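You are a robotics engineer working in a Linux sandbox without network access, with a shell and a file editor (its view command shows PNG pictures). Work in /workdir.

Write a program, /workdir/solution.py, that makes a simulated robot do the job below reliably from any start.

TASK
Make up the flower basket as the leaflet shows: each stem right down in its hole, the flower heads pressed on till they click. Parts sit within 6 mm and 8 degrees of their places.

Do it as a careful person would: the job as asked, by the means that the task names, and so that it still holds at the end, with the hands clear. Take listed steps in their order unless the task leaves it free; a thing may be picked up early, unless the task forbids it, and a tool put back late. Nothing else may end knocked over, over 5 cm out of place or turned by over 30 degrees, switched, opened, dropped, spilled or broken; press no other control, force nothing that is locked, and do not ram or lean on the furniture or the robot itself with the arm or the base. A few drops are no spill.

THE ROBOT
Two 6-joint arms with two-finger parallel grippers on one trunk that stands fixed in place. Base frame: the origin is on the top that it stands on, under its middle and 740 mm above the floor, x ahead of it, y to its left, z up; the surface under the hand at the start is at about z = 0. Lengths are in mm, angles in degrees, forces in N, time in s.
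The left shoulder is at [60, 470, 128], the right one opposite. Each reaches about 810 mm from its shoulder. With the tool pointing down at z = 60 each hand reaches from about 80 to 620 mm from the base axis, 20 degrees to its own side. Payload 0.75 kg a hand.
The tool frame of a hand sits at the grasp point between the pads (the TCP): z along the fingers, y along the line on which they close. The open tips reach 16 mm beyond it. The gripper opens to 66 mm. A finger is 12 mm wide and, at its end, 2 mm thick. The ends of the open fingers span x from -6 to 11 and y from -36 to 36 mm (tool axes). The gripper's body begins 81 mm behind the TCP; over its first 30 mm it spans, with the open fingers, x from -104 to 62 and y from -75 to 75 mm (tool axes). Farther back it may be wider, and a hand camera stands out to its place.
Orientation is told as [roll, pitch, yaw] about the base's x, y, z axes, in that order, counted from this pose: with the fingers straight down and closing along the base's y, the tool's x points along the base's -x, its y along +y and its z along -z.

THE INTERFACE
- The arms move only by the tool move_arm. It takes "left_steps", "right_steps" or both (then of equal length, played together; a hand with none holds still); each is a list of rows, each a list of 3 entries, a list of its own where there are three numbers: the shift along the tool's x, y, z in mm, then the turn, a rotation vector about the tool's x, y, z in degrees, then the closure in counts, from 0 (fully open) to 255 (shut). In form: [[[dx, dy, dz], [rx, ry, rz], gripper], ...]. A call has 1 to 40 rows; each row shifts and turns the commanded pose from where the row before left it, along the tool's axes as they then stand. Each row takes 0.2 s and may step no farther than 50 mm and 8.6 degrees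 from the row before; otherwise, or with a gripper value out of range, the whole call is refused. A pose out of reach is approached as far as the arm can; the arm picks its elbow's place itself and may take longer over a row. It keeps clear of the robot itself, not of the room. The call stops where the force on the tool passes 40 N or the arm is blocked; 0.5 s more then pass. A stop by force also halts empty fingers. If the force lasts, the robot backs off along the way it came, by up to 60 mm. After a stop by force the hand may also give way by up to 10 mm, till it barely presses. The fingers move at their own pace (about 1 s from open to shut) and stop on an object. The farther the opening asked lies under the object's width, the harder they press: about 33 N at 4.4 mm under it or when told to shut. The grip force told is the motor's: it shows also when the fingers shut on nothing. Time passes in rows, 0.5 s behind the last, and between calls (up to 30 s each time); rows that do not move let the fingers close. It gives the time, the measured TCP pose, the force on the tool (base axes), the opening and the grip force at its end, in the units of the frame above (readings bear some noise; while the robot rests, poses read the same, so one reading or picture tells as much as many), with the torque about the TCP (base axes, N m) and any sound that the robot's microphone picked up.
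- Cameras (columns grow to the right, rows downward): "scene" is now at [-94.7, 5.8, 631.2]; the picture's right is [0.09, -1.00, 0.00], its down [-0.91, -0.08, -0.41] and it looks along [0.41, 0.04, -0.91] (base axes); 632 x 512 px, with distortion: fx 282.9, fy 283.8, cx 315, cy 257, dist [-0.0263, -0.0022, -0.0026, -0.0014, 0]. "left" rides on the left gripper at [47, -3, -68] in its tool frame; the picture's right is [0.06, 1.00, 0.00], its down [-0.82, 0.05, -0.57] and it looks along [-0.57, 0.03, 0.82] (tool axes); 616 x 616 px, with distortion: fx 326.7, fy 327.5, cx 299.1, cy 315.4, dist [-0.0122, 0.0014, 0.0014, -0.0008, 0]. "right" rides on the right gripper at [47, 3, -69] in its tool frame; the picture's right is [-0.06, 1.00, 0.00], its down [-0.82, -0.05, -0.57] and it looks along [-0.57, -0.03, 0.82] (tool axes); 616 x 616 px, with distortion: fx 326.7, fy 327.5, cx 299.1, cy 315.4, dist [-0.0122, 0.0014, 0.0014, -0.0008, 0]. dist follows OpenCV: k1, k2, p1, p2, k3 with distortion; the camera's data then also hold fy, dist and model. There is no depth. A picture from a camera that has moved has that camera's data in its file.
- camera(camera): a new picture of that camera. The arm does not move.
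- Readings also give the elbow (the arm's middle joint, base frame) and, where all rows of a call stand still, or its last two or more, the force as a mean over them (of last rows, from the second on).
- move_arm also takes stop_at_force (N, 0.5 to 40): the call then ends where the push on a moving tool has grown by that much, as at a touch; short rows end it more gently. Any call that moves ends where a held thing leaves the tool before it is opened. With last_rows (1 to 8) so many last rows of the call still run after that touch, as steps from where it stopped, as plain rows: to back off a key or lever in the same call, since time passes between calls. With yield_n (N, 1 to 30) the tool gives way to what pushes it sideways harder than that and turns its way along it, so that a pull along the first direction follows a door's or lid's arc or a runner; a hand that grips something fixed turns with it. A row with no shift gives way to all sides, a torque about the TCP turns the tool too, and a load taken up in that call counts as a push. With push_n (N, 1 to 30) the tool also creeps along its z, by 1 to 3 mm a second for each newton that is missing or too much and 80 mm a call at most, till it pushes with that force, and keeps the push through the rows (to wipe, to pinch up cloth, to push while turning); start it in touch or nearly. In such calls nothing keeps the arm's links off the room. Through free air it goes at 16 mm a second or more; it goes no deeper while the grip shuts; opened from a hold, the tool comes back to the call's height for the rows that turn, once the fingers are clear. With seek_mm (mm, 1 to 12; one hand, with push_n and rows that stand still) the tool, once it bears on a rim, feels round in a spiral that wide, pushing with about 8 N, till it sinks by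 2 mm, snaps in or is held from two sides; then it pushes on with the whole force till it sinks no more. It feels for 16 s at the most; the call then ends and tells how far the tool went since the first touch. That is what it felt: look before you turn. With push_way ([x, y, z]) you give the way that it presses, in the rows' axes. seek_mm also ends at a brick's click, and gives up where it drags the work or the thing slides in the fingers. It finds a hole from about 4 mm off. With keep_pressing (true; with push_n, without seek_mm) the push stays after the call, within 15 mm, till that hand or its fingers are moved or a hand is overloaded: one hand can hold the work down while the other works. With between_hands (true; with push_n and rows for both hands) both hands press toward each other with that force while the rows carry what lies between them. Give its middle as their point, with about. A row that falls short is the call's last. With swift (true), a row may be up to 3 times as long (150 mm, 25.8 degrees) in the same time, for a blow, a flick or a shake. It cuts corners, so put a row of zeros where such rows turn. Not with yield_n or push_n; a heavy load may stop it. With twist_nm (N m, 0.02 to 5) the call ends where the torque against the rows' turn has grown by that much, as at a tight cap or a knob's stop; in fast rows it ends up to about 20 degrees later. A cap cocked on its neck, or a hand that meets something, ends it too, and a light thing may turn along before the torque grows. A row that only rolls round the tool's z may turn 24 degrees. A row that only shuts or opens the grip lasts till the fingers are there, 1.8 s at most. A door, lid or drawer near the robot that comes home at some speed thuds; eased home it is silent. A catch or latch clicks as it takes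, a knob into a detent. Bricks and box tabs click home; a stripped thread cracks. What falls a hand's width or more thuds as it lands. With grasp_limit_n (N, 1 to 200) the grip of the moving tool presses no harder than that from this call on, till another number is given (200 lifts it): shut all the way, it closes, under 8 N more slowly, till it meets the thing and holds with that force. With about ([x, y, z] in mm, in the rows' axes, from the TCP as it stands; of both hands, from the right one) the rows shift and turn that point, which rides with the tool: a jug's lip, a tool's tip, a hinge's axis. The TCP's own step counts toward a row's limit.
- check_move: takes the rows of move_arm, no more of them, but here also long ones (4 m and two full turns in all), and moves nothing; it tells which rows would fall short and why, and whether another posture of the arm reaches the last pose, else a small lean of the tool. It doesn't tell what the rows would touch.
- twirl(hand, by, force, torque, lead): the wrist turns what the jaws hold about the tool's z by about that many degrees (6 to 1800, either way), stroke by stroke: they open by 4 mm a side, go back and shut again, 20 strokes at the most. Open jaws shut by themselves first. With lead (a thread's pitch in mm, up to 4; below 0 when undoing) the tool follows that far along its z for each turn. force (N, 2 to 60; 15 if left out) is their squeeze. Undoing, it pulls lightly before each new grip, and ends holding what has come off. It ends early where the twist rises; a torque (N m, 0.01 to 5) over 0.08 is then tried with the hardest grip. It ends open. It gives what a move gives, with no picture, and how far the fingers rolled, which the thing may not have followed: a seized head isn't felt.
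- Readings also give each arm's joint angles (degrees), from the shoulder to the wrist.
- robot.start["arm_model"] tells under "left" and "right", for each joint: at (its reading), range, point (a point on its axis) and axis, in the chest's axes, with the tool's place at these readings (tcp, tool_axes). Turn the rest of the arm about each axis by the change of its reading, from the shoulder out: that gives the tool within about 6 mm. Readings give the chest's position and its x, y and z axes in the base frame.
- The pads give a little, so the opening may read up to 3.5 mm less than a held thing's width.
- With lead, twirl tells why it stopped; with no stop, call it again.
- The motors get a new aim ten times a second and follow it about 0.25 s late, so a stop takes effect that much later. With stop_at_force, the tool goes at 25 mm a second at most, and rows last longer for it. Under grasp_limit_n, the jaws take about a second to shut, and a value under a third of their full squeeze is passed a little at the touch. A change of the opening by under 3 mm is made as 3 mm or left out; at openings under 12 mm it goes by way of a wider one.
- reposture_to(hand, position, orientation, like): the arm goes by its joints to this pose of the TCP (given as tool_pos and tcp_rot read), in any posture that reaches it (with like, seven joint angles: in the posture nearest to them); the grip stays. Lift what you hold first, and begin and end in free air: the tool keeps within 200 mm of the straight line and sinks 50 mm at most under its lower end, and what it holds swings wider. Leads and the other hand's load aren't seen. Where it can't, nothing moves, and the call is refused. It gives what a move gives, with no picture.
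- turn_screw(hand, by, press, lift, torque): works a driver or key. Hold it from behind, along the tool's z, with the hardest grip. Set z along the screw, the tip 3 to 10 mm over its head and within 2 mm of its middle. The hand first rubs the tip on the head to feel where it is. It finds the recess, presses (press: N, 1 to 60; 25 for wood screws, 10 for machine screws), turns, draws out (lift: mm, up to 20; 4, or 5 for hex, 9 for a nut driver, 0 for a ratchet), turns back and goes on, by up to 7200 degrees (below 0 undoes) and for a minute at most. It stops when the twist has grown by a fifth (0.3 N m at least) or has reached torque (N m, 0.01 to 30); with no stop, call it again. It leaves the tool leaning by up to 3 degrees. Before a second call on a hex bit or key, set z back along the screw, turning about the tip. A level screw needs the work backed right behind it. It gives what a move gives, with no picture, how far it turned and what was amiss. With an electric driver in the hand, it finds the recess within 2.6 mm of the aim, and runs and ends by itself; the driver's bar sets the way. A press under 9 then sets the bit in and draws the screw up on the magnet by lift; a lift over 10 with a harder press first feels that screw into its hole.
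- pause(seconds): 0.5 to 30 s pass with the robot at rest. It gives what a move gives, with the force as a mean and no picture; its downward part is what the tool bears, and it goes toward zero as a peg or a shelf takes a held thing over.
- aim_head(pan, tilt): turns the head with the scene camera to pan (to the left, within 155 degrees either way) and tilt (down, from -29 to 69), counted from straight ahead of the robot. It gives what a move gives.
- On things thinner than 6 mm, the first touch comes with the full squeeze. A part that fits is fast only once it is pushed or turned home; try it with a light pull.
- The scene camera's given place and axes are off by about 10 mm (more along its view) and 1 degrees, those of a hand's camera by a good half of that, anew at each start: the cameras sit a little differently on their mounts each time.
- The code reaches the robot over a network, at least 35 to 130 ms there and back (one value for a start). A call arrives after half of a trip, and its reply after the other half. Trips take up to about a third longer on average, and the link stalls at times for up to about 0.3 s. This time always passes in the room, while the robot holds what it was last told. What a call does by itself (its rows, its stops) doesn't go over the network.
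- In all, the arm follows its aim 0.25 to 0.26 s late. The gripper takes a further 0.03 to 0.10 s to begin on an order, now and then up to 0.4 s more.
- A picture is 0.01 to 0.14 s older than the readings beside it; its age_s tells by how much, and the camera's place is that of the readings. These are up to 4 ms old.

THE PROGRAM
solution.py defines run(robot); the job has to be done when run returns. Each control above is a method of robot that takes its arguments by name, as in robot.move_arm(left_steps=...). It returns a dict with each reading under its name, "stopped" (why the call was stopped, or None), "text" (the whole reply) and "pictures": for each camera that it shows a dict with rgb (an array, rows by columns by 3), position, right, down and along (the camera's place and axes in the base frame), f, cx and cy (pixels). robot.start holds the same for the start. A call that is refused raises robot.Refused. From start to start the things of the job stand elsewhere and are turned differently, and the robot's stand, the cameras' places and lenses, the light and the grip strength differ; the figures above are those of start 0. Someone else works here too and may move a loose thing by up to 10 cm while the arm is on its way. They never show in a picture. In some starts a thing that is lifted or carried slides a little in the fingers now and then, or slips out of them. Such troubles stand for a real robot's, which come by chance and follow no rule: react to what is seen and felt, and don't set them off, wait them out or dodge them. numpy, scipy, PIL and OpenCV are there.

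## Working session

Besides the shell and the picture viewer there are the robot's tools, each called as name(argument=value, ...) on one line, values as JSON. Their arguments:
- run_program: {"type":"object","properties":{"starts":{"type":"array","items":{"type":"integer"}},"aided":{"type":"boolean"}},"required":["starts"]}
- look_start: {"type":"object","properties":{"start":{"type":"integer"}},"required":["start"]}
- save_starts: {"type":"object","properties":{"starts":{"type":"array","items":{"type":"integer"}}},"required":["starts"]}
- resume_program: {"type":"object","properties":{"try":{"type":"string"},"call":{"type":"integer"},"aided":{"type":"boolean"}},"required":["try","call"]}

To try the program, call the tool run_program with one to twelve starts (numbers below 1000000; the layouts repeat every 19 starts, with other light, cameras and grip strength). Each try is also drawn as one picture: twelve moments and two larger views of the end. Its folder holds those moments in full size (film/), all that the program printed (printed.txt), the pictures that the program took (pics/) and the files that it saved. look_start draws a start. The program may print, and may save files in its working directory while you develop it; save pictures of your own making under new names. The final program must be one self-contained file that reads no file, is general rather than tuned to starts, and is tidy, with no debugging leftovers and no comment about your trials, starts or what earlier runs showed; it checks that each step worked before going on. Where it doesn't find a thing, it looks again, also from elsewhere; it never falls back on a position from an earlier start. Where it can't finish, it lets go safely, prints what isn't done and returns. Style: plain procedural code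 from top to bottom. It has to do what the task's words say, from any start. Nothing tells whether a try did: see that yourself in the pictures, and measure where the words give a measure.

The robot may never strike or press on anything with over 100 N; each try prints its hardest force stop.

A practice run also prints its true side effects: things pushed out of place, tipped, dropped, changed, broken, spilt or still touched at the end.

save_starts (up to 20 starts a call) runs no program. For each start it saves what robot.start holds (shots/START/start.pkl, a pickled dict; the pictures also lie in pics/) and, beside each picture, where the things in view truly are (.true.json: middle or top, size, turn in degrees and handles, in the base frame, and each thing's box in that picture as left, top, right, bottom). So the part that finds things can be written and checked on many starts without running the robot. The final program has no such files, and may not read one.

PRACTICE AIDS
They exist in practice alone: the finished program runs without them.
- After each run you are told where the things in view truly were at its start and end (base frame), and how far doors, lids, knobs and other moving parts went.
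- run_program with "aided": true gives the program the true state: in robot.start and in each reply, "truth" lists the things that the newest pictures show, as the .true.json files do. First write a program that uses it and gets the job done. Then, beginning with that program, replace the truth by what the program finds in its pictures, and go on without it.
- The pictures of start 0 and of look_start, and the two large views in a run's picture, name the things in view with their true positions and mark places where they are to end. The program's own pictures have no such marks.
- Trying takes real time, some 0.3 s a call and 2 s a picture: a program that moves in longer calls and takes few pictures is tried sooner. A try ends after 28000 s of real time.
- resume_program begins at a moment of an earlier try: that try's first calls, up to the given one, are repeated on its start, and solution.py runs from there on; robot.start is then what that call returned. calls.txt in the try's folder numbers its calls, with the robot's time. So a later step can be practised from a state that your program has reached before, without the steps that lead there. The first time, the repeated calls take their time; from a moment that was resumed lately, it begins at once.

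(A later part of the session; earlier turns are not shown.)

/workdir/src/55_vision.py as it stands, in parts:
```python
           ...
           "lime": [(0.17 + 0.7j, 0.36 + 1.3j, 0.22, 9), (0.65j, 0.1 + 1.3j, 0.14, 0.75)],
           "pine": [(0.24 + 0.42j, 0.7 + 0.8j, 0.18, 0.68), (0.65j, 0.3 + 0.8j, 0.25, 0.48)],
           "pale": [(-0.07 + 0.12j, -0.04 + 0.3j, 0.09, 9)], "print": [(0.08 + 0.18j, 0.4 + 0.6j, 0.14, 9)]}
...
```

```bash
cd /workdir && sed -i 's/0.7 + 0.8j, 0.18, 0.68)/0.7 + 0.8j, 0.18, 0.58)/' src/55_vision.py
grep -n "" runs/029_start82/notes.txt | sed -n '/moved basket/,$p' | cut -c1-170 | head -100
```

```text
164:[442 t529] DROP-like: moved basket [-26.55  -4.02  -0.  ]
165:[446 t532] #### Trouble: the basket has been moved
166:[446 t532] > take_stock 
167:[450 t536] > survey basket
168:[454 t540] > check_basket 
169:[460 t548] settle 0.05 cosmos head [368.45  44.97 105.68] tilt 1.0 true-est [ -4.45 -98.97   1.32] tilt 1 z [94.0, 120.0] 
170:[466 t552] settle 0.00 cosmos head [366.93  46.81 107.15] tilt 0.9 true-est [  -2.93 -100.81   -0.15] tilt 1 z [94.0, 120.0] 
171:[466 t552] settle 0.95 leaf sprig [306.74 -54.87  66.72] tilt 2.7 true-est [-0.74 -3.13 -0.72] tilt 2 z [21.0, 111.0] 
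172:[466 t552] settle 0.94 short stem [282.53   1.27  62.45] tilt 1.8 true-est [-0.53 -3.27 -0.45] tilt 0 z [22.0, 101.0] 
173:[466 t552] settle 0.20 short stem [365.21 -50.72  62.94] tilt 0.8 true-est [-0.21 -3.28 -0.94] tilt 1 z [22.0, 101.0] 
174:[472 t560] settle 0.31 short stem [364.29 -51.77  60.48] tilt 0.1 true-est [ 0.71 -2.23  1.52] tilt 1 z [22.0, 101.0] 
175:[472 t560] settle 0.75 long stem [319.74 -31.28  78.09] tilt 0.3 true-est [ 0.26 -2.72 -1.09] tilt 0 z [22.0, 131.0] 
176:[472 t560] settle 0.84 long stem [321.7   29.07  77.06] tilt 1.2 true-est [ 0.3  -3.07 -0.06] tilt 0 z [22.0, 131.0] 
177:[472 t560] settle 0.93 leaf sprig [401.23  -4.79  66.26] tilt 0.5 true-est [-0.23 -2.21 -0.26] tilt 2 z [21.0, 111.0] 
178:[472 t560] settle 0.92 leaf sprig [308.    53.55  65.29] tilt 2.2 true-est [ 0.   -3.55  0.71] tilt 2 z [21.0, 111.0] 
179:[472 t560] settle 0.87 long stem [372.78  -2.85  77.  ] tilt 0.1 true-est [ 0.22 -2.15  0.  ] tilt 0 z [22.0, 131.0] 
180:[472 t560] > seek short stem
181:[478 t566] settle 0.24 short stem [363.88 -52.55  61.79] tilt 0.1 true-est [ 1.12 -1.45  0.21] tilt 1 z [22.0, 101.0] 
182:[560 t696] > seek cosmos head
183:[567 t707] search cosmos head [363.99 -52.62 108.99] tilt 0.0 worth 1.59 true-est [ 0.01 -1.38 -1.99] tilt 1 z [94.0, 120.0] 
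184:[575 t718] settle 0.95 short stem [282.95   0.39  62.29] tilt 1.0 true-est [-0.95 -2.39 -0.29] tilt 0 z [22.0, 101.0] 
185:[575 t718] settle 0.81 cosmos head [281.16  -3.25 164.32] tilt 1.4 true-est [-1.16 -3.75 -0.32] tilt 1 z [151.0, 178.0] 
186:[575 t718] measure foot in seat [-1.61 -2.82 57.9 ] tilt 1.5 in hand [ 5.69 -0.28 23.63] basket [338.56  -2.02   0.5 ] width 31.1 cpu 1.5
187:[575 t718] hover hole 5 worth 8.7 q [ 63.49  29.58  68.04   3.84  74.97 -30.42] cpu 1.6
188:[582 t724] settle 0.87 short stem [283.01  -0.01  60.84] tilt 0.1 true-est [-1.01 -1.99  1.16] tilt 0 z [22.0, 101.0] 
189:[582 t724] settle 0.91 cosmos head [281.94  -1.79 121.18] tilt 1.8 true-est [ 0.06 -1.21  0.82] tilt 1 z [109.0, 135.0] 
190:[582 t724] measure foot in seat [-0.95 -1.44 15.12] tilt 1.2 in hand [ 4.94 -0.23 23.64] basket [339.19  -2.15  -0.57] width 42.0 cpu 1.8
191:[587 t729] come_to miss [ 0.12 -0.2  -0.44] 
192:[588 t730] lower to -2.0: [ 0.68 -1.03  2.42] F [-0.3 -1.4  3.8] 
193:[588 t730] DROP-like: no press
194:[589 t732] relax load 0.0 snaps 1 
195:[593 t735] settle 0.90 cosmos head [282.79   0.18 108.42] tilt 0.3 true-est [ 0.21 -2.18 -0.42] tilt 0 z [95.0, 120.0] 
196:[593 t735] > press_home 
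197:[596 t738] settle 0.92 cosmos head [282.95   0.58 108.56] tilt 0.3 true-est [ 0.05 -2.58 -0.56] tilt 0 z [95.0, 120.0] 
198:[598 t741] come_to miss [ 0.53 -0.21 -1.36] 
199:!! 602 heard: snap
200:[603 t748] relax load 9.0 snaps 2 
201:[604 t750] DROP-like: moved tray [-44.8    3.54  -0.  ]
202:[604 t750] #### Trouble: a short stem is not to be found
203:[604 t750] > take_stock 
204:[607 t754] > survey tray
205:[612 t760] > seek short stem
206:[619 t769] settle 0.90 short stem [364.73 -52.88  63.25] tilt 0.1 true-est [ 0.27 -2.12 -1.25] tilt 0 z [22.0, 101.0] 
207:[619 t769] choose_grip == cosmos head [364.76 -51.71 110.39] tilt 0.0 hold ['right', 18.0, 20.0, 9.0] worth 7.1 open 66 lean 20 
208:[622 t773] settle 0.92 cosmos head [364.56 -53.55 110.29] tilt 0.3 true-est [ 0.44 -1.45 -3.29] tilt 0 z [94.0, 119.0] 
209:[629 t784] pick_up width 43.6 
210:[635 t788] settle 0.71 short stem [369.51  47.31  61.89] tilt 1.1 true-est [-0.51 -3.31  0.11] tilt 3 z [22.0, 102.0] 
211:[635 t788] settle 0.81 cosmos head [362.94  49.29 156.1 ] tilt 0.4 true-est [ 1.06 -3.29 -0.1 ] tilt 4 z [142.0, 171.0] 
212:[635 t788] measure foot in seat [-6.77 -0.83 49.48] tilt 0.3 in hand [11.2  -0.71 29.78] basket [338.31  -1.16   0.02] width 43.6 
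213:[635 t788] hover hole 4 worth 6.6 q [59.67 37.56 56.1  -1.1  65.49  2.17] 
214:[640 t792] settle 0.61 short stem [366.    48.01  62.36] tilt 1.3 true-est [ 3.   -6.01 -0.36] tilt 3 z [22.0, 101.0] 
215:[640 t792] settle 0.83 cosmos head [366.7   55.37 137.82] tilt 6.5 true-est [-0.7  -2.37  0.18] tilt 7 z [122.0, 155.0] 
216:[640 t792] measure foot in seat [-0.08  4.87 31.05] tilt 6.6 in hand [13.05  0.18 29.17] basket [338.55  -0.89   0.05] width 43.6 
217:[642 t796] come_to miss [  0.06 -11.22 -19.94] 
218:[642 t796] #### Trouble: something is in the way of the cosmos head
219:[642 t796] > take_stock 
220:[647 t804] > survey basket
221:[651 t807] > check_basket 
222:[657 t813] settle 0.94 cosmos head [299.21   6.27 107.81] tilt 0.3 true-est [-1.21 -3.27 -0.81] tilt 2 z [93.0, 120.0] 
223:[657 t813] settle 0.94 leaf sprig [317.28 -51.82  65.97] tilt 0.9 true-est [-2.28 -3.18  0.03] tilt 2 z [21.0, 111.0] 
224:[657 t813] settle 0.95 short stem [387.77  40.15  62.13] tilt 2.0 true-est [-0.77 -2.15 -0.13] tilt 2 z [22.0, 101.0] 
225:[657 t813] settle 0.82 long stem [332.53 -30.6   77.23] tilt 1.9 true-est [-0.53 -3.4  -0.23] tilt 2 z [22.0, 131.0] 
226:[657 t813] settle 0.77 long stem [341.15  28.68  77.03] tilt 2.0 true-est [-1.15 -2.68 -0.03] tilt 2 z [22.0, 131.0] 
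227:[657 t813] settle 0.93 leaf sprig [414.89 -12.08  66.11] tilt 1.1 true-est [ 0.11 -2.92 -0.11] tilt 2 z [22.0, 111.0] 
228:[657 t813] settle 0.94 leaf sprig [331.48  54.5   69.27] tilt 0.6 true-est [-1.48 -3.5  -3.27] tilt 2 z [21.0, 111.0] 
229:[657 t813] settle 0.84 long stem [387.79  -9.55  76.56] tilt 2.2 true-est [ 0.21 -2.45  0.44] tilt 2 z [22.0, 131.0] 
230:[657 t813] settle 0.00 short stem [371.94 -55.83  61.67] tilt 0.0 true-est [-74.94  57.83   0.33] tilt 2 z [22.0, 101.0] 
231:[663 t818] settle 0.00 short stem [372.03 -56.09  61.64] tilt 0.0 true-est [-75.03  58.09   0.36] tilt 2 z [22.0, 101.0] 
232:[663 t818] > seek short stem
233:[669 t824] settle 0.00 short stem [372.03 -56.09  61.64] tilt 0.0 true-est [-75.03  58.09   0.36] tilt 2 z [22.0, 101.0] 
234:[675 t830] search short stem [ 517.23 -118.38   25.31] tilt 62.2 worth 0.90 true-est [-130.23  156.38   36.69] tilt 2 z [22.0, 101.0] 
235:[702 t869] search short stem [ 337.46 -366.69   34.85] tilt 43.0 worth 1.04 true-est [ -52.46 -114.31  114.15] tilt 11 z [109.0, 189.0] 
236:[728 t904] search short stem [ 503.42 -235.91   27.71] tilt 138.0 worth 0.88 true-est [-14.42  61.91 165.29] tilt 37 z [158.0, 228.0] 
237:[775 t966] #### Trouble: the basket has been moved
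238:[775 t966] > take_stock 
239:[779 t971] > survey basket
240:[783 t975] > check_basket 
241:[789 t982] settle 0.94 cosmos head [300.87   5.58 107.57] tilt 1.3 true-est [-0.87 -2.58 -0.57] tilt 2 z [93.0, 120.0] 
242:[789 t982] settle 0.91 leaf sprig [319.48 -51.33  65.5 ] tilt 1.1 true-est [-1.48 -2.67  0.5 ] tilt 2 z [21.0, 111.0] 
243:[789 t982] settle 0.93 short stem [385.84  43.62  61.73] tilt 1.5 true-est [ 0.16 -2.62  0.27] tilt 0 z [22.0, 101.0] 
244:[789 t982] settle 0.76 long stem [335.32 -30.21  76.82] tilt 1.0 true-est [-0.32 -2.79  0.18] tilt 2 z [22.0, 131.0] 
245:[789 t982] settle 0.81 long stem [341.07  29.72  76.95] tilt 3.1 true-est [-0.07 -2.72  0.05] tilt 2 z [22.0, 131.0] 
246:[789 t982] settle 0.94 leaf sprig [415.    -6.27  66.05] tilt 0.9 true-est [-0.   -3.73 -0.05] tilt 2 z [21.0, 111.0] 
247:[789 t982] settle 0.94 leaf sprig [329.08  54.51  66.68] tilt 1.3 true-est [ 0.92 -2.51 -0.68] tilt 2 z [21.0, 111.0] 
248:[789 t982] settle 0.73 long stem [389.79  -4.68  76.59] tilt 1.7 true-est [ 0.21 -3.32  0.41] tilt 2 z [22.0, 131.0] 
249:[789 t982] > seek short stem
250:[795 t988] settle 0.01 short stem [377.3  -52.84  61.83] tilt 0.0 true-est [ 8.7  93.84  0.17] tilt 0 z [22.0, 101.0] 
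251:[822 t1023] search short stem [ 333.96 -361.61   30.26] tilt 41.9 worth 1.03 true-est [ -49.96 -123.39  119.74] tilt 16 z [110.0, 190.0] 
252:[889 t1112] settle 0.88 short stem [386.7   43.83  61.29] tilt 1.9 true-est [-0.7  -2.83  0.71] tilt 0 z [22.0, 101.0] 
253:[889 t1112] settle 0.73 cosmos head [382.23  42.08 157.16] tilt 1.5 true-est [ 0.77 -2.08  1.84] tilt 10 z [141.0, 176.0] 
254:[889 t1112] measure foot in seat [-7.09 -1.15 50.25] tilt 1.4 in hand [15.94  1.24 29.41] basket [353.99  -1.33   0.06] width 43.6 
255:[889 t1112] hover hole 4 worth 3.8 q [58.16 33.66 64.44 -2.4  54.03  5.3 ] 
256:[894 t1116] settle 0.58 short stem [386.13  42.94  61.53] tilt 2.3 true-est [ 0.87 -1.94  0.47] tilt 2 z [22.0, 101.0] 
257:[894 t1116] settle 0.81 cosmos head [389.87  45.42 137.9 ] tilt 11.2 true-est [ 0.13 -3.42 -0.9 ] tilt 12 z [119.0, 156.0] 
258:[894 t1116] measure foot in seat [ 0.36  1.34 30.59] tilt 11.7 in hand [17.08 -0.17 25.39] basket [353.94  -1.38   0.03] width 43.6 
259:[896 t1121] come_to miss [ -6.1   -6.66 -18.39] 
260:[896 t1121] #### Trouble: something is in the way of the cosmos head
261:[896 t1121] > take_stock 
262:[902 t1129] > survey basket
263:[906 t1133] > check_basket 
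```

```bash
cd /workdir && ls && wc -l src/* && cat dev/build.sh
```

```text
dev
pics
runs
shots
solution.py
src
start0
   150 src/10_geometry.py
   183 src/20_arm.py
    89 src/30_camera.py
   120 src/40_calibrate.py
   113 src/50_things.py
   438 src/55_vision.py
   215 src/60_plan.py
   246 src/70_survey.py
   184 src/75_grips.py
   425 src/80_job.py
  2163 total
#!/bin/bash
cd /workdir; if [ "$1" = final ]; then cat src/*.py > solution.py; else cat src/*.py dev/devlib.py dev/${1:-e17}.py > solution.py; fi; python -c "import solution"
```

```bash
cd /workdir && cat src/10_geometry* src/20_arm* src/30_camera*
```

```text
"""Makes up the flower basket: sprigs, short stems, long stems, cosmos heads, pompom heads, lily.

Lengths are in mm and angles in degrees. A pose is a 4 x 4 matrix in the base frame.
A part's pose has its origin at the part's foot and its z along the part's axis.
"""
from functools import lru_cache, partial

import cv2
import numpy as np
from scipy import ndimage
from scipy.optimize import least_squares
from scipy.spatial import ConvexHull
from scipy.spatial.transform import Rotation

# ---------------------------------------------------------------- geometry

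UP = np.array([0.0, 0.0, 1.0])
SIDE = {"left": -1, "right": 1}
OTHER = {"left": "right", "right": "left"}
SHOULDER = {"left": np.array([60.0, 470.0, 128.1]), "right": np.array([60.0, -470.0, 128.1])}
UPPER_ARM = np.array([59.55, 0.0, 300.0])
FOREARM = 300.0
HAND = 199.7
JOINT_LOW = np.array([-168, -98, 22, -168, -98, -170])
JOINT_HIGH = np.array([168, 66, 168, 168, 121, 170])


def norm(v):
    return np.linalg.norm(v, axis=-1)


def unit(v):
    return v / (norm(v)[..., None] + 1e-12)


def shift(v):
    v = np.asarray(v, float)
    pose = np.tile(np.eye(4), v.shape[:-1] + (1, 1))
    pose[..., :3, 3] = v
    return pose


def turn(axis, angle):
    """Turn about the x, y or z axis (0, 1, 2)."""
    angle = np.radians(angle)
    i, j = (axis + 1) % 3, (axis + 2) % 3
    pose = np.tile(np.eye(4), np.shape(angle) + (1, 1))
    pose[..., i, i] = pose[..., j, j] = np.cos(angle)
    pose[..., j, i] = np.sin(angle)
    pose[..., i, j] = -np.sin(angle)
    return pose


def twist(step):
    """Pose made of a shift and a rotation vector."""
    pose = shift(step[:3])
    pose[:3, :3] = Rotation.from_rotvec(step[3:], degrees=True).as_matrix()
    return pose


def untwist(pose):
    return np.r_[pose[:3, 3], Rotation.from_matrix(pose[:3, :3]).as_rotvec(degrees=True)]


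def inverse(pose):
    return np.linalg.inv(pose)


def place(pose, points):
    """Points of a pose's own frame in the frame that the pose is given in."""
    points = np.asarray(points, float)
    if points.ndim == 1:
        return pose[..., :3, :3] @ points + pose[..., :3, 3]
    return points @ np.swapaxes(pose[..., :3, :3], -1, -2) + pose[..., None, :3, 3]


def origin(pose):
    return pose[..., :3, 3]


def axis_of(pose):
    return pose[..., :3, 2]


def along(point, direction):
    """Pose at a point with its z along a direction."""
    direction = unit(np.asarray(direction, float))
    heading = np.degrees(np.arctan2(direction[..., 1], direction[..., 0]))
    return shift(point) @ turn(2, heading) @ turn(1, angle_between(direction, UP))


def angle_between(a, b):
    return np.degrees(np.arccos(np.clip((unit(a) * unit(b)).sum(-1), -1, 1)))


def bearing(v):
    return np.degrees(np.arctan2(v[..., 1], v[..., 0]))


def wrap(angle, period=360):
    return (angle + period / 2) % period - period / 2


def pointing(heading, lean):
    """Tool axes with the fingers leaning from straight down toward a heading."""
    return turn(2, heading) @ turn(1, 180 - np.asarray(lean, float))


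def grid(*ranges):
    return [values.ravel() for values in np.meshgrid(*ranges, indexing="ij")]


def arm_frames(hand, joints):
    """Poses of the upper arm, the forearm, the wrist and the tool."""
    q, side = np.moveaxis(np.asarray(joints, float), -1, 0), SIDE[hand]
    upper = shift(SHOULDER[hand]) @ turn(2, side * q[0]) @ turn(1, q[1])
    fore = upper @ shift(UPPER_ARM) @ turn(1, q[2]) @ turn(2, side * q[3])
    wrist = fore @ shift(FOREARM * UP) @ turn(1, q[4])
    return upper, fore, wrist, wrist @ turn(2, side * q[5]) @ shift(HAND * UP)


def tool_at(hand, joints):
    return arm_frames(hand, joints)[3]


def joints_for(hand, tool, like=None):
    """Joint angles for tool poses, with the wrist nearest to `like`; NaN where out of reach."""
    side, upper = SIDE[hand], norm(UPPER_ARM)
    wrist = origin(tool) - HAND * axis_of(tool) - SHOULDER[hand]
    span, crank = norm(wrist), angle_between(UPPER_ARM, UP)
    with np.errstate(invalid="ignore"):
        elbow = np.degrees(np.arccos((span**2 - upper**2 - FOREARM**2) / (2 * upper * FOREARM)))
        lift = np.degrees(np.arccos((span**2 + upper**2 - FOREARM**2) / (2 * upper * span)))
    waist, pitch = bearing(wrist), angle_between(wrist, UP) - lift
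    rest = np.swapaxes(turn(2, waist) @ turn(1, pitch + elbow), -1, -2) @ tool
    joints = np.stack([side * waist, pitch - crank, elbow + crank, side * bearing(axis_of(rest)),
                       angle_between(axis_of(rest), UP), side * bearing(rest[..., 2, :2] * [-1, 1])], -1)
    flipped = wrap(joints * [1, 1, 1, 1, -1, 1] + [0, 0, 0, 180, 0, 180])
    roll = 0 if like is None else np.asarray(like)[..., 3]
    joints = np.where((abs(flipped[..., 3] - roll) < abs(joints[..., 3] - roll))[..., None], flipped, joints)
    allowed = ((joints >= JOINT_LOW) & (joints <= JOINT_HIGH)).all(-1)
    return np.where(allowed[..., None], joints, np.nan)


def joint_step(hand, joints, tool):
    """Least change of the joints that brings the tool to a nearby pose."""
    poses = tool_at(hand, joints + np.vstack([np.zeros(6), 0.01 * np.eye(6)]))
    back = inverse(poses[0])
    slopes = np.array([untwist(back @ pose) / 0.01 for pose in poses[1:]]).T
    return np.linalg.solve(slopes.T @ slopes + 0.02 * np.eye(6), slopes.T @ untwist(back @ tool))


# ---------------------------------------------------------------- driving the arms

FULL_OPENING = 66.0
FRICTION_PLAY = np.array([0.13, 0.62, 0.40, 0.12, 0.12, 0.05])
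COMPLIANCE = np.array([0.2, 0.225, 0.2, 0.2, 0.15, 0.2])
STILL = [0.0, 0.0, 0.0]

ARM = {}
WORLD = {}


class Trouble(Exception):
    """A step did not go as planned."""


def read_pose(reply, hand):
    roll, pitch, yaw = reply[hand + "_tcp_rot"]
    return shift(reply[hand + "_tool_pos"]) @ turn(2, yaw) @ turn(1, pitch) @ turn(0, roll) @ turn(1, 180)


def joint_error(hand, joints):
    """How far the joints truly stand from their readings."""
    calibration = ARM[hand]["calibration"]
    return calibration[:6] + calibration[12] * reach_of(hand, joints)[..., None] * np.eye(6)[1]


def reach_of(hand, joints):
    """How far the hand is from the shoulder, as a share of the usual distance less one."""
    middle = place(tool_at(hand, joints), [0, 0, -150])
    return norm((middle - SHOULDER[hand])[..., :2]) / 500 - 1


def sag(hand, joints):
    """How far the joints sink below their command."""
    return (np.array([0, 1.1, 0.42, 0, 0.1, 0]) + 1.1 * reach_of(hand, joints)[..., None] * np.eye(6)[1])


def listen(reply):
    WORLD["snaps"] += "snap" in str(reply.get("heard"))


def take_readings(reply):
    for hand, arm in ARM.items():
        coarse = np.delete(np.array(reply[hand + "_joint angles"], float), 2)
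        arm["read"] = coarse + joint_step(hand, coarse, read_pose(reply, hand))
        arm["width"] = reply[hand + "_width"]
        arm["force"] = np.array(reply[hand + "_force"], float)
    listen(reply)
    return reply


def joints_now(hand):
    return ARM[hand]["read"] + joint_error(hand, ARM[hand]["read"])


def tool_now(hand):
    return tool_at(hand, joints_now(hand))


def resync(hand):
    """After a stop the arm is commanded to stay where it is."""
    arm = ARM[hand]
    arm["command"] = tool_at(hand, arm["read"] - sag(hand, arm["read"]))
    arm["aim"], arm["play"] = joints_now(hand), np.zeros(6)


def command_for(hand, joints, force=STILL):
    """Tool pose to command for the joints to end at given angles, ahead of their sag and friction."""
    arm = ARM[hand]
    arm["play"] = np.clip(arm["play"] + (joints - arm["aim"]) / 0.03, -1, 1)
    arm["aim"] = joints
    lead = FRICTION_PLAY * arm["play"] - sag(hand, joints) + strain(hand, joints, force)
    return tool_at(hand, joints - joint_error(hand, joints) + lead)


def swing(robot, hand, joints):
    """Moves the arm by its joints. Returns why it stopped, or None."""
    arm, start = ARM[hand], ARM[hand]["aim"]
    command = command_for(hand, joints)
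    position = origin(command).round(1)
    yaw, pitch, roll = Rotation.from_matrix((command @ turn(1, 180))[:3, :3]).as_euler("ZYX", degrees=True).round(1)
    try:
        reply = robot.reposture_to(hand=hand, position=position.tolist(), orientation=[roll, pitch, yaw],
                                   like=np.insert(joints, 2, 0).tolist())
    except robot.Refused:
        return follow(robot, hand, np.linspace(start, joints, int(abs(joints - start).max() / 3) + 2))
    arm["command"] = shift(position) @ turn(2, yaw) @ turn(1, pitch) @ turn(0, roll) @ turn(1, 180)
    if take_readings(reply)["stopped"]:
        resync(hand)
    return reply["stopped"]


def levers(hand, joints, point=STILL):
    """How far a point of the tool goes for one degree of each joint."""
    points = place(tool_at(hand, joints + np.vstack([np.zeros(6), 0.01 * np.eye(6)])), point)
    return (points[1:] - points[0]) / 0.01


def strain(hand, joints, force):
    """How far the joints must be commanded beyond their place for the tool to exert a force."""
    return COMPLIANCE * (np.degrees(levers(hand, joints)) @ force) / 1000


def follow(robot, hand, path, rest=1, forces=None, **options):
    """Leads the joints along a path. Returns why the arm stopped, or None."""
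    arm, rows = ARM[hand], []
    for joints, force in zip(path, np.zeros((len(path), 3)) if forces is None else forces):
        command = command_for(hand, joints, force)
        step = untwist(inverse(arm["command"]) @ command)
        for left in range(int(max(norm(step[:3]) / 48, norm(step[3:]) / 8.3)) + 1, 0, -1):
            step = (untwist(inverse(arm["command"]) @ command) / left).round(1)
            rows.append([step[:3].tolist(), step[3:].tolist(), arm["closure"]])
            arm["command"] = arm["command"] @ twist(step)
    rows += [[STILL, STILL, arm["closure"]]] * rest
    for first in range(0, len(rows), 40):
        reply = take_readings(robot.move_arm(**{hand + "_steps": rows[first:first + 40]}, **options))
        if reply["stopped"]:
            resync(hand)
            return reply["stopped"]
    return None


def line_path(hand, start, goal, step, like):
    """Joints along a straight line of the tool; NaN where it leaves the arm's reach."""
    way = untwist(inverse(start) @ goal)
    count = int(max(norm(way[:3]), 4 * norm(way[3:])) / step) + 1
    path = []
    for share in np.arange(1, count + 1) / count:
        like = joints_for(hand, start @ twist(way * share), like)
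        path.append(like)


def move_straight(robot, hand, goal, step):
    aim = ARM[hand]["aim"]
    path = line_path(hand, tool_at(hand, aim), goal, step, aim)
    if np.isnan(path).any():
        raise Trouble("a straight move is out of reach")
    stopped = follow(robot, hand, path)
    if stopped:
        raise Trouble("the arm stopped: " + stopped)


def nudge(robot, hand, point, target, step=2.5):
    """Takes a point of the tool to a target close by. Small sideways misses are made good by the wrist,
    which has the least friction. Returns what is left of the miss."""
    aim = ARM[hand]["aim"]
    miss = target - place(tool_now(hand), point)
    fine = miss * [1, 1, 0] * (norm(miss[:2]) < 3)
    slopes = levers(hand, aim, point)[:, :2]
    shares = slopes * np.array([0.05, 0, 0.01, 1, 1, 0.5])[:, None]
    correction = np.interp(norm(fine), [0.5, 2], [0.45, 0.85]) * shares @ np.linalg.solve(slopes.T @ shares, fine[:2])
    rise = miss[2] - correction @ levers(hand, aim, point)[:, 2]
    way = np.r_[(miss - fine)[:2], rise * (abs(rise) > 1.2)]
    path = line_path(hand, tool_at(hand, aim), shift(way) @ tool_at(hand, aim), step, aim) + correction
    if np.isnan(path).any() or follow(robot, hand, path):
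        raise Trouble("the hand could not be set in place")
    return target - place(tool_now(hand), point)


def set_opening(robot, hand, opening, squeeze=200):
    arm = ARM[hand]
    arm["closure"] = int(np.clip(round(255 * (1 - opening / FULL_OPENING)), 0, 255))
    take_readings(robot.move_arm(**{hand + "_steps": [[STILL, STILL, arm["closure"]]]}, grasp_limit_n=squeeze))
    return arm["width"]


def wake(robot):
    """Sets up the books that are kept on both arms."""
    start = robot.start
    WORLD.clear()
    WORLD.update({"snaps": 0, "laid down": 0, "parts": [], "rng": np.random.default_rng(0)})
    for hand in SIDE:
        axes = np.array(start["arm_model"][hand]["tool_axes"]).T
        tool = shift(start[hand + "_tool_pos"])
        tool[:3, :3] = Rotation.from_matrix(axes).as_matrix()
        ARM[hand] = {"calibration": np.zeros(13), "closure": 0, "holds": None,
                     "mount": inverse(tool) @ given_camera(start["pictures"][hand])}
    take_readings(start)
    for hand in SIDE:
        resync(hand)


# ---------------------------------------------------------------- cameras

def given_camera(picture):
    pose = shift(picture["position"])
    axes = np.array([picture["right"], picture["down"], picture["along"]]).T
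    pose[:3, :3] = Rotation.from_matrix(axes).as_matrix()
    return pose


def camera_mount(hand):
    """True pose of a hand's camera in the tool frame."""
    calibration, mount = ARM[hand]["calibration"], ARM[hand]["mount"]
    return shift(origin(mount)) @ twist(calibration[6:12]) @ shift(-origin(mount)) @ mount


def locate_view(view):
    """Works out where the camera truly was."""
    hand = view["camera"]
    if hand == "scene":
        view["pose"] = view["given"] @ WORLD.get("head_error", np.eye(4))
    else:
        view["tool"] = tool_at(hand, view["read"] + joint_error(hand, view["read"]))
        view["pose"] = view["tool"] @ camera_mount(hand)
    return view


def make_view(camera, picture):
    view = {"camera": camera, "rgb": np.asarray(picture["rgb"], np.uint8), "given": given_camera(picture),
            "focal": np.array([picture["f"], picture.get("fy", picture["f"])]),
            "centre": np.array([picture["cx"], picture["cy"]]),
            "dist": np.array(picture.get("dist", np.zeros(5)), float)}
    if camera != "scene":
        arm = ARM[camera]
        view["read"] = arm["read"] + joint_step(camera, arm["read"], view["given"] @ inverse(arm["mount"]))
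    return locate_view(view)


def look(robot, camera):
    reply = robot.camera(camera=camera)
    listen(reply)
    view = make_view(camera, reply["pictures"][camera])
    view["arms"] = [arm_balls(hand, joints_now(hand), ARM[hand]["width"]) for hand in SIDE]
    return view


def project(view, points):
    """Pixels of points; far outside the picture for those that the camera cannot see."""
    local = (np.asarray(points, float) - origin(view["pose"])) @ view["pose"][:3, :3]
    depth = np.maximum(local[..., 2], 1e-3)
    x, y = np.clip(local[..., 0] / depth, -2, 2), np.clip(local[..., 1] / depth, -2, 2)
    k1, k2, p1, p2, k3 = view["dist"]
    r2 = x * x + y * y
    gain = 1 + np.minimum(r2, 3) * (k1 + np.minimum(r2, 3) * (k2 + np.minimum(r2, 3) * k3))
    bent = np.stack([x * gain + 2 * p1 * x * y + p2 * (r2 + 2 * x * x),
                     y * gain + 2 * p2 * x * y + p1 * (r2 + 2 * y * y)], -1)
    return np.where(local[..., 2:] > 5, bent * view["focal"] + view["centre"], -999)


def camera_rays(view, pixels):
    """Rays through pixels, in the camera's own frame, at unit depth."""
    matrix = np.array([[view["focal"][0], 0, view["centre"][0]], [0, view["focal"][1], view["centre"][1]], [0, 0, 1]])
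    pixels = np.asarray(pixels, float).reshape(-1, 1, 2)
    if not len(pixels):
        return np.zeros((0, 3))
    flat = cv2.undistortPoints(pixels, matrix, view["dist"]).reshape(-1, 2)
    return np.c_[flat, np.ones(len(flat))]


def at_height(view, pixels, height):
    """Points at a height that the pixels show; NaN for rays that do not go down to it."""
    rays, eye = camera_rays(view, pixels) @ view["pose"][:3, :3].T, origin(view["pose"])
    with np.errstate(divide="ignore"):
        lengths = (height - eye[2]) / rays[:, 2]
    return eye + rays * np.where((lengths > 0) & (lengths < 3000), lengths, np.nan)[:, None]


def in_picture(view, pixels, border=1):
    size = np.array(view["rgb"].shape[1::-1])
    return ((pixels >= border) & (pixels <= size - 1 - border)).all(-1)


def sample(image, pixels):
    """Values of an image between its pixels."""
    flat = np.asarray(pixels, np.float32).reshape(-1, 2)
    padded = np.resize(flat, (len(flat) // 1000 + 1, 1000, 2))
    values = cv2.remap(image, padded, None, cv2.INTER_LINEAR, borderMode=cv2.BORDER_REPLICATE)
    return values.reshape((-1,) + image.shape[2:])[:len(flat)].reshape(pixels.shape[:-1] + image.shape[2:])
```

```bash
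cd /workdir && cat src/40_* src/50_*
```

```text
# ---------------------------------------------------------------- the basket's holes and self-calibration

HOLE_LEVEL = 53.5
HOLE_RINGS = {"lily": (0, [0]), "long stem": (34.95, [0, 120, 240]),
              "short stem": (55.9, [60, 180, 300]), "leaf sprig": (61.8, [0, 120, 240])}
HOLE_KINDS = [kind for kind, (_, angles) in HOLE_RINGS.items() for _ in angles]
HOLES = np.array([place(turn(2, angle), [radius, 0, HOLE_LEVEL])
                  for radius, angles in HOLE_RINGS.values() for angle in angles])
# Outline of the open fingers as a hand's camera sees it: back, end and inner edge, in the tool frame.
FINGER_EDGES = np.array([[[16.8, -50.7, -25], [8.5, -33.33, 16]], [[8.0, -33, 16], [-1.85, -33, 16]],
                         [[-1.88, -32.96, 16], [-18.2, -37.0, -35]], [[16.7, 51.1, -25], [8.04, 35.02, 16]],
                         [[8.0, 32.93, 16], [-1.85, 32.93, 16]], [[-1.79, 32.9, 16], [-17.3, 36.4, -35]]])
CALIBRATION_SPREAD = np.r_[1.2, 1.2, 1.2, 3, 3, 4, 6, 6, 6, 0.6, 0.6, 0.6, 0.4]


def hole_pixels(view):
    """Middles of the small dark spots that have foam all round them."""
    green = cv2.GaussianBlur(view["rgb"][..., 1].astype(np.float32), (0, 0), 0.6)
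    small = view["camera"] == "scene"
    ground = cv2.medianBlur(view["rgb"], 11 if small else 39).astype(np.float32) + 1
    balanced = ground / WORLD["white"][view["camera"]]
    foam = (balanced[..., 1] > 1.06 * balanced[..., 0]) & (balanced[..., 1] > 1.13 * balanced[..., 2])
    shade = green / ground[..., 1]
    labels, _ = ndimage.label((shade < (0.75 if small else 0.62)) & foam)
    found, areas = [], np.bincount(labels.ravel())
    for label, box in enumerate(ndimage.find_objects(labels), 1):
        gap = 2 if small else int(np.clip(0.5 * np.sqrt(areas[label]), 4, 10))
        if min(box[0].start, box[1].start) <= gap or box[0].stop + gap >= len(green) \
                or box[1].stop + gap >= green.shape[1]:
            continue
        box = tuple(slice(side.start - gap - 1, side.stop + gap + 1) for side in box)
        spot = labels[box] == label
        distance = ndimage.distance_transform_edt(~spot)
        around = shade[box][(distance > gap - 0.5) & (distance <= gap + 1)]
        if (1 if small else 6) <= areas[label] <= 700 and np.percentile(around, 8) > 0.8:
            weight = np.clip((0.85 if small else 0.75) - shade[box], 0, 0.3) * (distance <= 2)
            found.append(np.array(ndimage.center_of_mass(weight))[::-1] + [box[1].start, box[0].start])
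    return np.array(found).reshape(-1, 2)


def match_holes(view, pixels, near, tolerance, scales=(1.0,)):
    """Lays the pattern of holes over dark spots. Returns the basket's pose and the (spot, hole) pairs."""
    spots = at_height(view, pixels, HOLE_LEVEL) @ [1, 1j, 0]
    kept = np.nonzero(abs(spots - near @ [1, 1j, 0]) < 190)[0][:30]
    if len(kept) < 3:
        return None, []
    spots, holes = spots[kept], HOLES @ [1, 1j, 0]
    i, j, a, b = grid(range(len(spots)), range(len(spots)), range(len(holes)), range(len(holes)))
    wanted = (i < j) & (a != b)
    i, j, a, b = i[wanted], j[wanted], a[wanted], b[wanted]
    spin = (spots[j] - spots[i]) / (holes[b] - holes[a])
    wanted = (abs(spin) > min(scales) - 0.04) & (abs(spin) < max(scales) + 0.04)
    if not wanted.any():
        return None, []
    spin, middle = spin[wanted], (spots[i] - spin * holes[a])[wanted]
    gaps = abs(spots[None, :, None] - (middle[:, None] + spin[:, None] * holes)[:, None])
    best = np.argmin(np.minimum(gaps.min(1), tolerance).sum(1))
    pairs = [(kept[gaps[best, :, hole].argmin()], hole) for hole in range(len(holes))
             if gaps[best, :, hole].min() < tolerance]
    return shift([middle[best].real, middle[best].imag, 0]) @ turn(2, np.angle(spin[best], deg=True)), pairs


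def finger_outline(views):
    """Rays to points on each of FINGER_EDGES, from pictures that have only the fingers in common."""
    images = [view["rgb"].mean(2) for view in views]
    image, brightest = np.percentile(images, 70, axis=0).astype(np.float32), np.max(images, axis=0)
    half, third = len(image) // 2, len(image) // 3
    dark, light = np.percentile(brightest[half:], [12, 80])
    mask = ndimage.binary_opening(brightest < dark + 0.35 * (light - dark), iterations=2)
    mask[:third] = mask[-third // 4:] = False
    labels, _ = ndimage.label(mask)
    fingers = [np.argwhere(labels == label)[:, ::-1].astype(float)
               for label in np.argsort(-np.bincount(labels.ravel())[1:])[:2] + 1]
    edges = []
    for pixels, side in zip(sorted(fingers, key=lambda p: p[:, 0].mean()), (1, -1)):
        near = pixels[np.argmax(pixels @ [0.8 * side, -1])]
        far = pixels[np.argmax(pixels @ [side, 0.1])]
        root = pixels[np.argmax(side * pixels[:, 0] - 9 * abs(pixels[:, 1] - far[1] - 200))]
        back = pixels[np.argmin(pixels[:, 1] + 9 * abs(pixels[:, 0] - near[0] + 130 * side))]
        for start, end, shares in ((back, near, np.linspace(0, 0.9, 12)), (near, far, np.linspace(0.2, 0.8, 5)),
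                                   (far, root, np.linspace(0.05, 1, 12))):
            outward = side * unit(end - start)[::-1] * [1, -1]
            points, offsets = start + np.outer(shares, end - start), np.linspace(-5, 5, 41)
            rise = np.diff(sample(image, points[:, None] + np.outer(offsets, outward))).clip(0) ** 2 + 1e-9
            found = rise @ (offsets[1:] - 0.125) / rise.sum(1)
            edges.append(camera_rays(views[0], points + np.outer(found, outward)))
    return edges


def basket_pose(values):
    return shift([values[0], values[1], 0]) @ turn(2, values[2])


def basket_values(pose):
    return np.r_[origin(pose)[:2], bearing(pose[:3, 0])]


def hole_misses(view, basket):
    """Pixels by which the holes that a view shows miss those of the basket."""
    return (project(view, place(basket, HOLES[view["holes"]])) - view["spots"]).ravel()


def fit_calibration(basket, views, outlines):
    """Fits joint offsets, camera mounts and the basket's pose. Returns the pose and the usual miss in pixels."""
    def misses(values):
        found = []
        for hand, calibration in zip(SIDE, values[:26].reshape(2, 13)):
            ARM[hand]["calibration"] = calibration
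            found.append(0.3 * calibration / CALIBRATION_SPREAD)
            for edge, rays in zip(FINGER_EDGES, outlines[hand]):
                plane = np.cross(*place(inverse(camera_mount(hand)), edge))
                found.append(200 * rays @ plane / norm(plane[:2]))
        return np.concatenate(found + [hole_misses(locate_view(view), basket_pose(values[26:])) for view in views])

    values = np.r_[np.zeros(26), basket_values(basket)]
    for loss, scale in (("soft_l1", 5.0), ("cauchy", 0.6)):
        values = least_squares(misses, values, loss=loss, f_scale=scale, max_nfev=25).x
    return basket_pose(values[26:]), np.median(abs(misses(values)))


# ---------------------------------------------------------------- shapes of the things

def round_piece(colour, *profile, bore=0, solid=True):
    """Piece that is round about z, given by the (height, radius) pairs of a convex profile."""
    heights, radii = np.array(profile, float).T
    ring = np.exp(2j * np.pi * np.arange(24) / 24)
    corners = np.array([[r * c.real, r * c.imag, h] for h, r in profile for c in ring])
    rim = np.c_[np.r_[bore, radii, bore, bore], np.r_[heights[0], heights, heights[-1], heights[0]]]
    rim = rim if bore else rim[:-1]
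    normals = unit(np.diff(rim, axis=0)[:, ::-1] * [1, -1])
    return {"colour": colour, "corners": corners, "profile": (heights, radii), "solid": solid,
            "normals": normals, "levels": (normals * rim[1:]).sum(1)}


def flat_piece(colour, corners, solid=True):
    """Convex piece with flat faces."""
    corners = np.array(corners, float)
    faces = np.unique(ConvexHull(corners).equations.round(4), axis=0)
    return {"colour": colour, "corners": corners, "solid": solid, "normals": faces[:, :3], "levels": -faces[:, 3]}


def block(colour, length, depth, height, x=0, y=0, solid=True):
    corners = grid([x - length / 2, x + length / 2], [y - depth / 2, y + depth / 2], [0, height])
    return flat_piece(colour, np.transpose(corners), solid)


def stem_pieces(colour, collar):
    return [round_piece(colour, (0, 1.2), (3.5, 2.8), (collar - 21, 2.8)),
            round_piece(colour, (collar - 21, 2.8), (collar - 14, 5.8), (collar, 5.8)),
            round_piece(colour, (collar, 1.8), (collar + 7, 1.8))]


LEAFLET_FACE = turn(1, 31)
SHAPES = {
    "leaf sprig": [round_piece("pine", (0, 0.9), (3.5, 2.4), (40, 2.4)),
                   round_piece("leaf", (40, 3), (52, 10.5), (66, 13), (79, 12), (88, 4))],
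    "short stem": stem_pieces("lime", 72),
    "long stem": stem_pieces("pine", 102),
    "cosmos head": [round_piece("lime", (0, 7.6), (9, 7.6)), round_piece("orange", (9, 4.5), (21, 22), (25, 22))],
    "pompom head": [round_piece("lime", (0, 7.6), (9, 7.6)),
                    round_piece("yellow", *[(24 - 16 * np.cos(a), 16 * np.sin(a)) for a in np.linspace(0.2, 2.94, 9)])],
    "lily": [round_piece("lime", (0, 1.2), (3.5, 2.8), (136, 2.8)), round_piece("pale", (136, 3), (170, 20))],
    "basket": [round_piece("foam", (58, 71), (58.1, 71), solid=False), round_piece(None, (0, 76), (55, 80)),
               round_piece(None, (50, 80), (62, 80), bore=73)],
    "rack": [block("wood", 209, 168, 34)],
    "tray": [block("blue", 226, 168, 14, solid=False), block(None, 226, 168, 4), block(None, 5, 168, 14, x=-110),
             block(None, 5, 168, 14, x=110), block(None, 226, 5, 14, y=-81), block(None, 226, 5, 14, y=81)],
    "leaflet": [flat_piece(None, [[x, y, z] for y in (-half, half) for x, z in section])
                for half, section in ((217, ((0, 0), (156, 259), (166, 259), (10, 0))),
                                      (150, ((0, 0), (156, 259), (160, 0))))],
}
FURNITURE = ("basket", "rack", "tray", "leaflet")
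LENGTH = {kind: max(piece["corners"][:, 2].max() for piece in pieces) for kind, pieces in SHAPES.items()}
BOUND = {kind: max(norm(piece["corners"] - LENGTH[kind] / 2 * UP).max() for piece in pieces)
         for kind, pieces in SHAPES.items()}


def radius_at(kind, heights):
    return np.max([np.interp(heights, *piece["profile"], left=0, right=0) for piece in SHAPES[kind]], axis=0)


def middle(thing):
    return place(thing["pose"], LENGTH[thing["kind"]] / 2 * UP)


def distance_to(things, points, limit=60.0):
    """Distance from points to the nearest of the things, up to a limit; below zero inside."""
    flat = points.reshape(-1, 3)
    found = np.full(len(flat), limit)
    squares = (flat * flat).sum(1)
    for thing in things:
        centre = middle(thing)
        near = np.nonzero(squares - flat @ (2 * centre) < (BOUND[thing["kind"]] + limit) ** 2 - centre @ centre)[0]
        if not len(near):
            continue
        local = (flat[near] - origin(thing["pose"])) @ thing["pose"][:3, :3]
        polar = np.c_[np.hypot(local[:, 0], local[:, 1]), local[:, 2]]
        for piece in SHAPES[thing["kind"]]:
            if piece["solid"]:
                beyond = piece["normals"] @ (polar if "profile" in piece else local).T - piece["levels"][:, None]
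                found[near] = np.minimum(found[near], beyond.max(0))
    return found.reshape(points.shape[:-1])


def furniture():
    return [WORLD[kind] for kind in FURNITURE if kind in WORLD]


def standing_things(*but):
    """All known things that no hand holds."""
    left_out = list(but) + [arm["holds"] for arm in ARM.values()]
    return [thing for thing in furniture() + WORLD["parts"] if all(thing is not other for other in left_out)]


def parts_of(kind):
    return [part for part in WORLD["parts"] if part["kind"] == kind]


def set_parts():
    return [part for part in WORLD["parts"] if "hole" in part]


def basket_top():
    return max([part["pose"][2, 3] + LENGTH[part["kind"]] for part in set_parts()], default=0)


def buried(part):
    """Length of the part's foot that sits in a hole."""
    heights = np.arange(0, 40.0)
    inside = distance_to(furniture(), place(part["pose"], np.outer(heights, UP))) < 0
    return heights[inside].max() + 1 if inside.sum() > 8 and axis_of(part["pose"])[2] > 0.9 else 0
```

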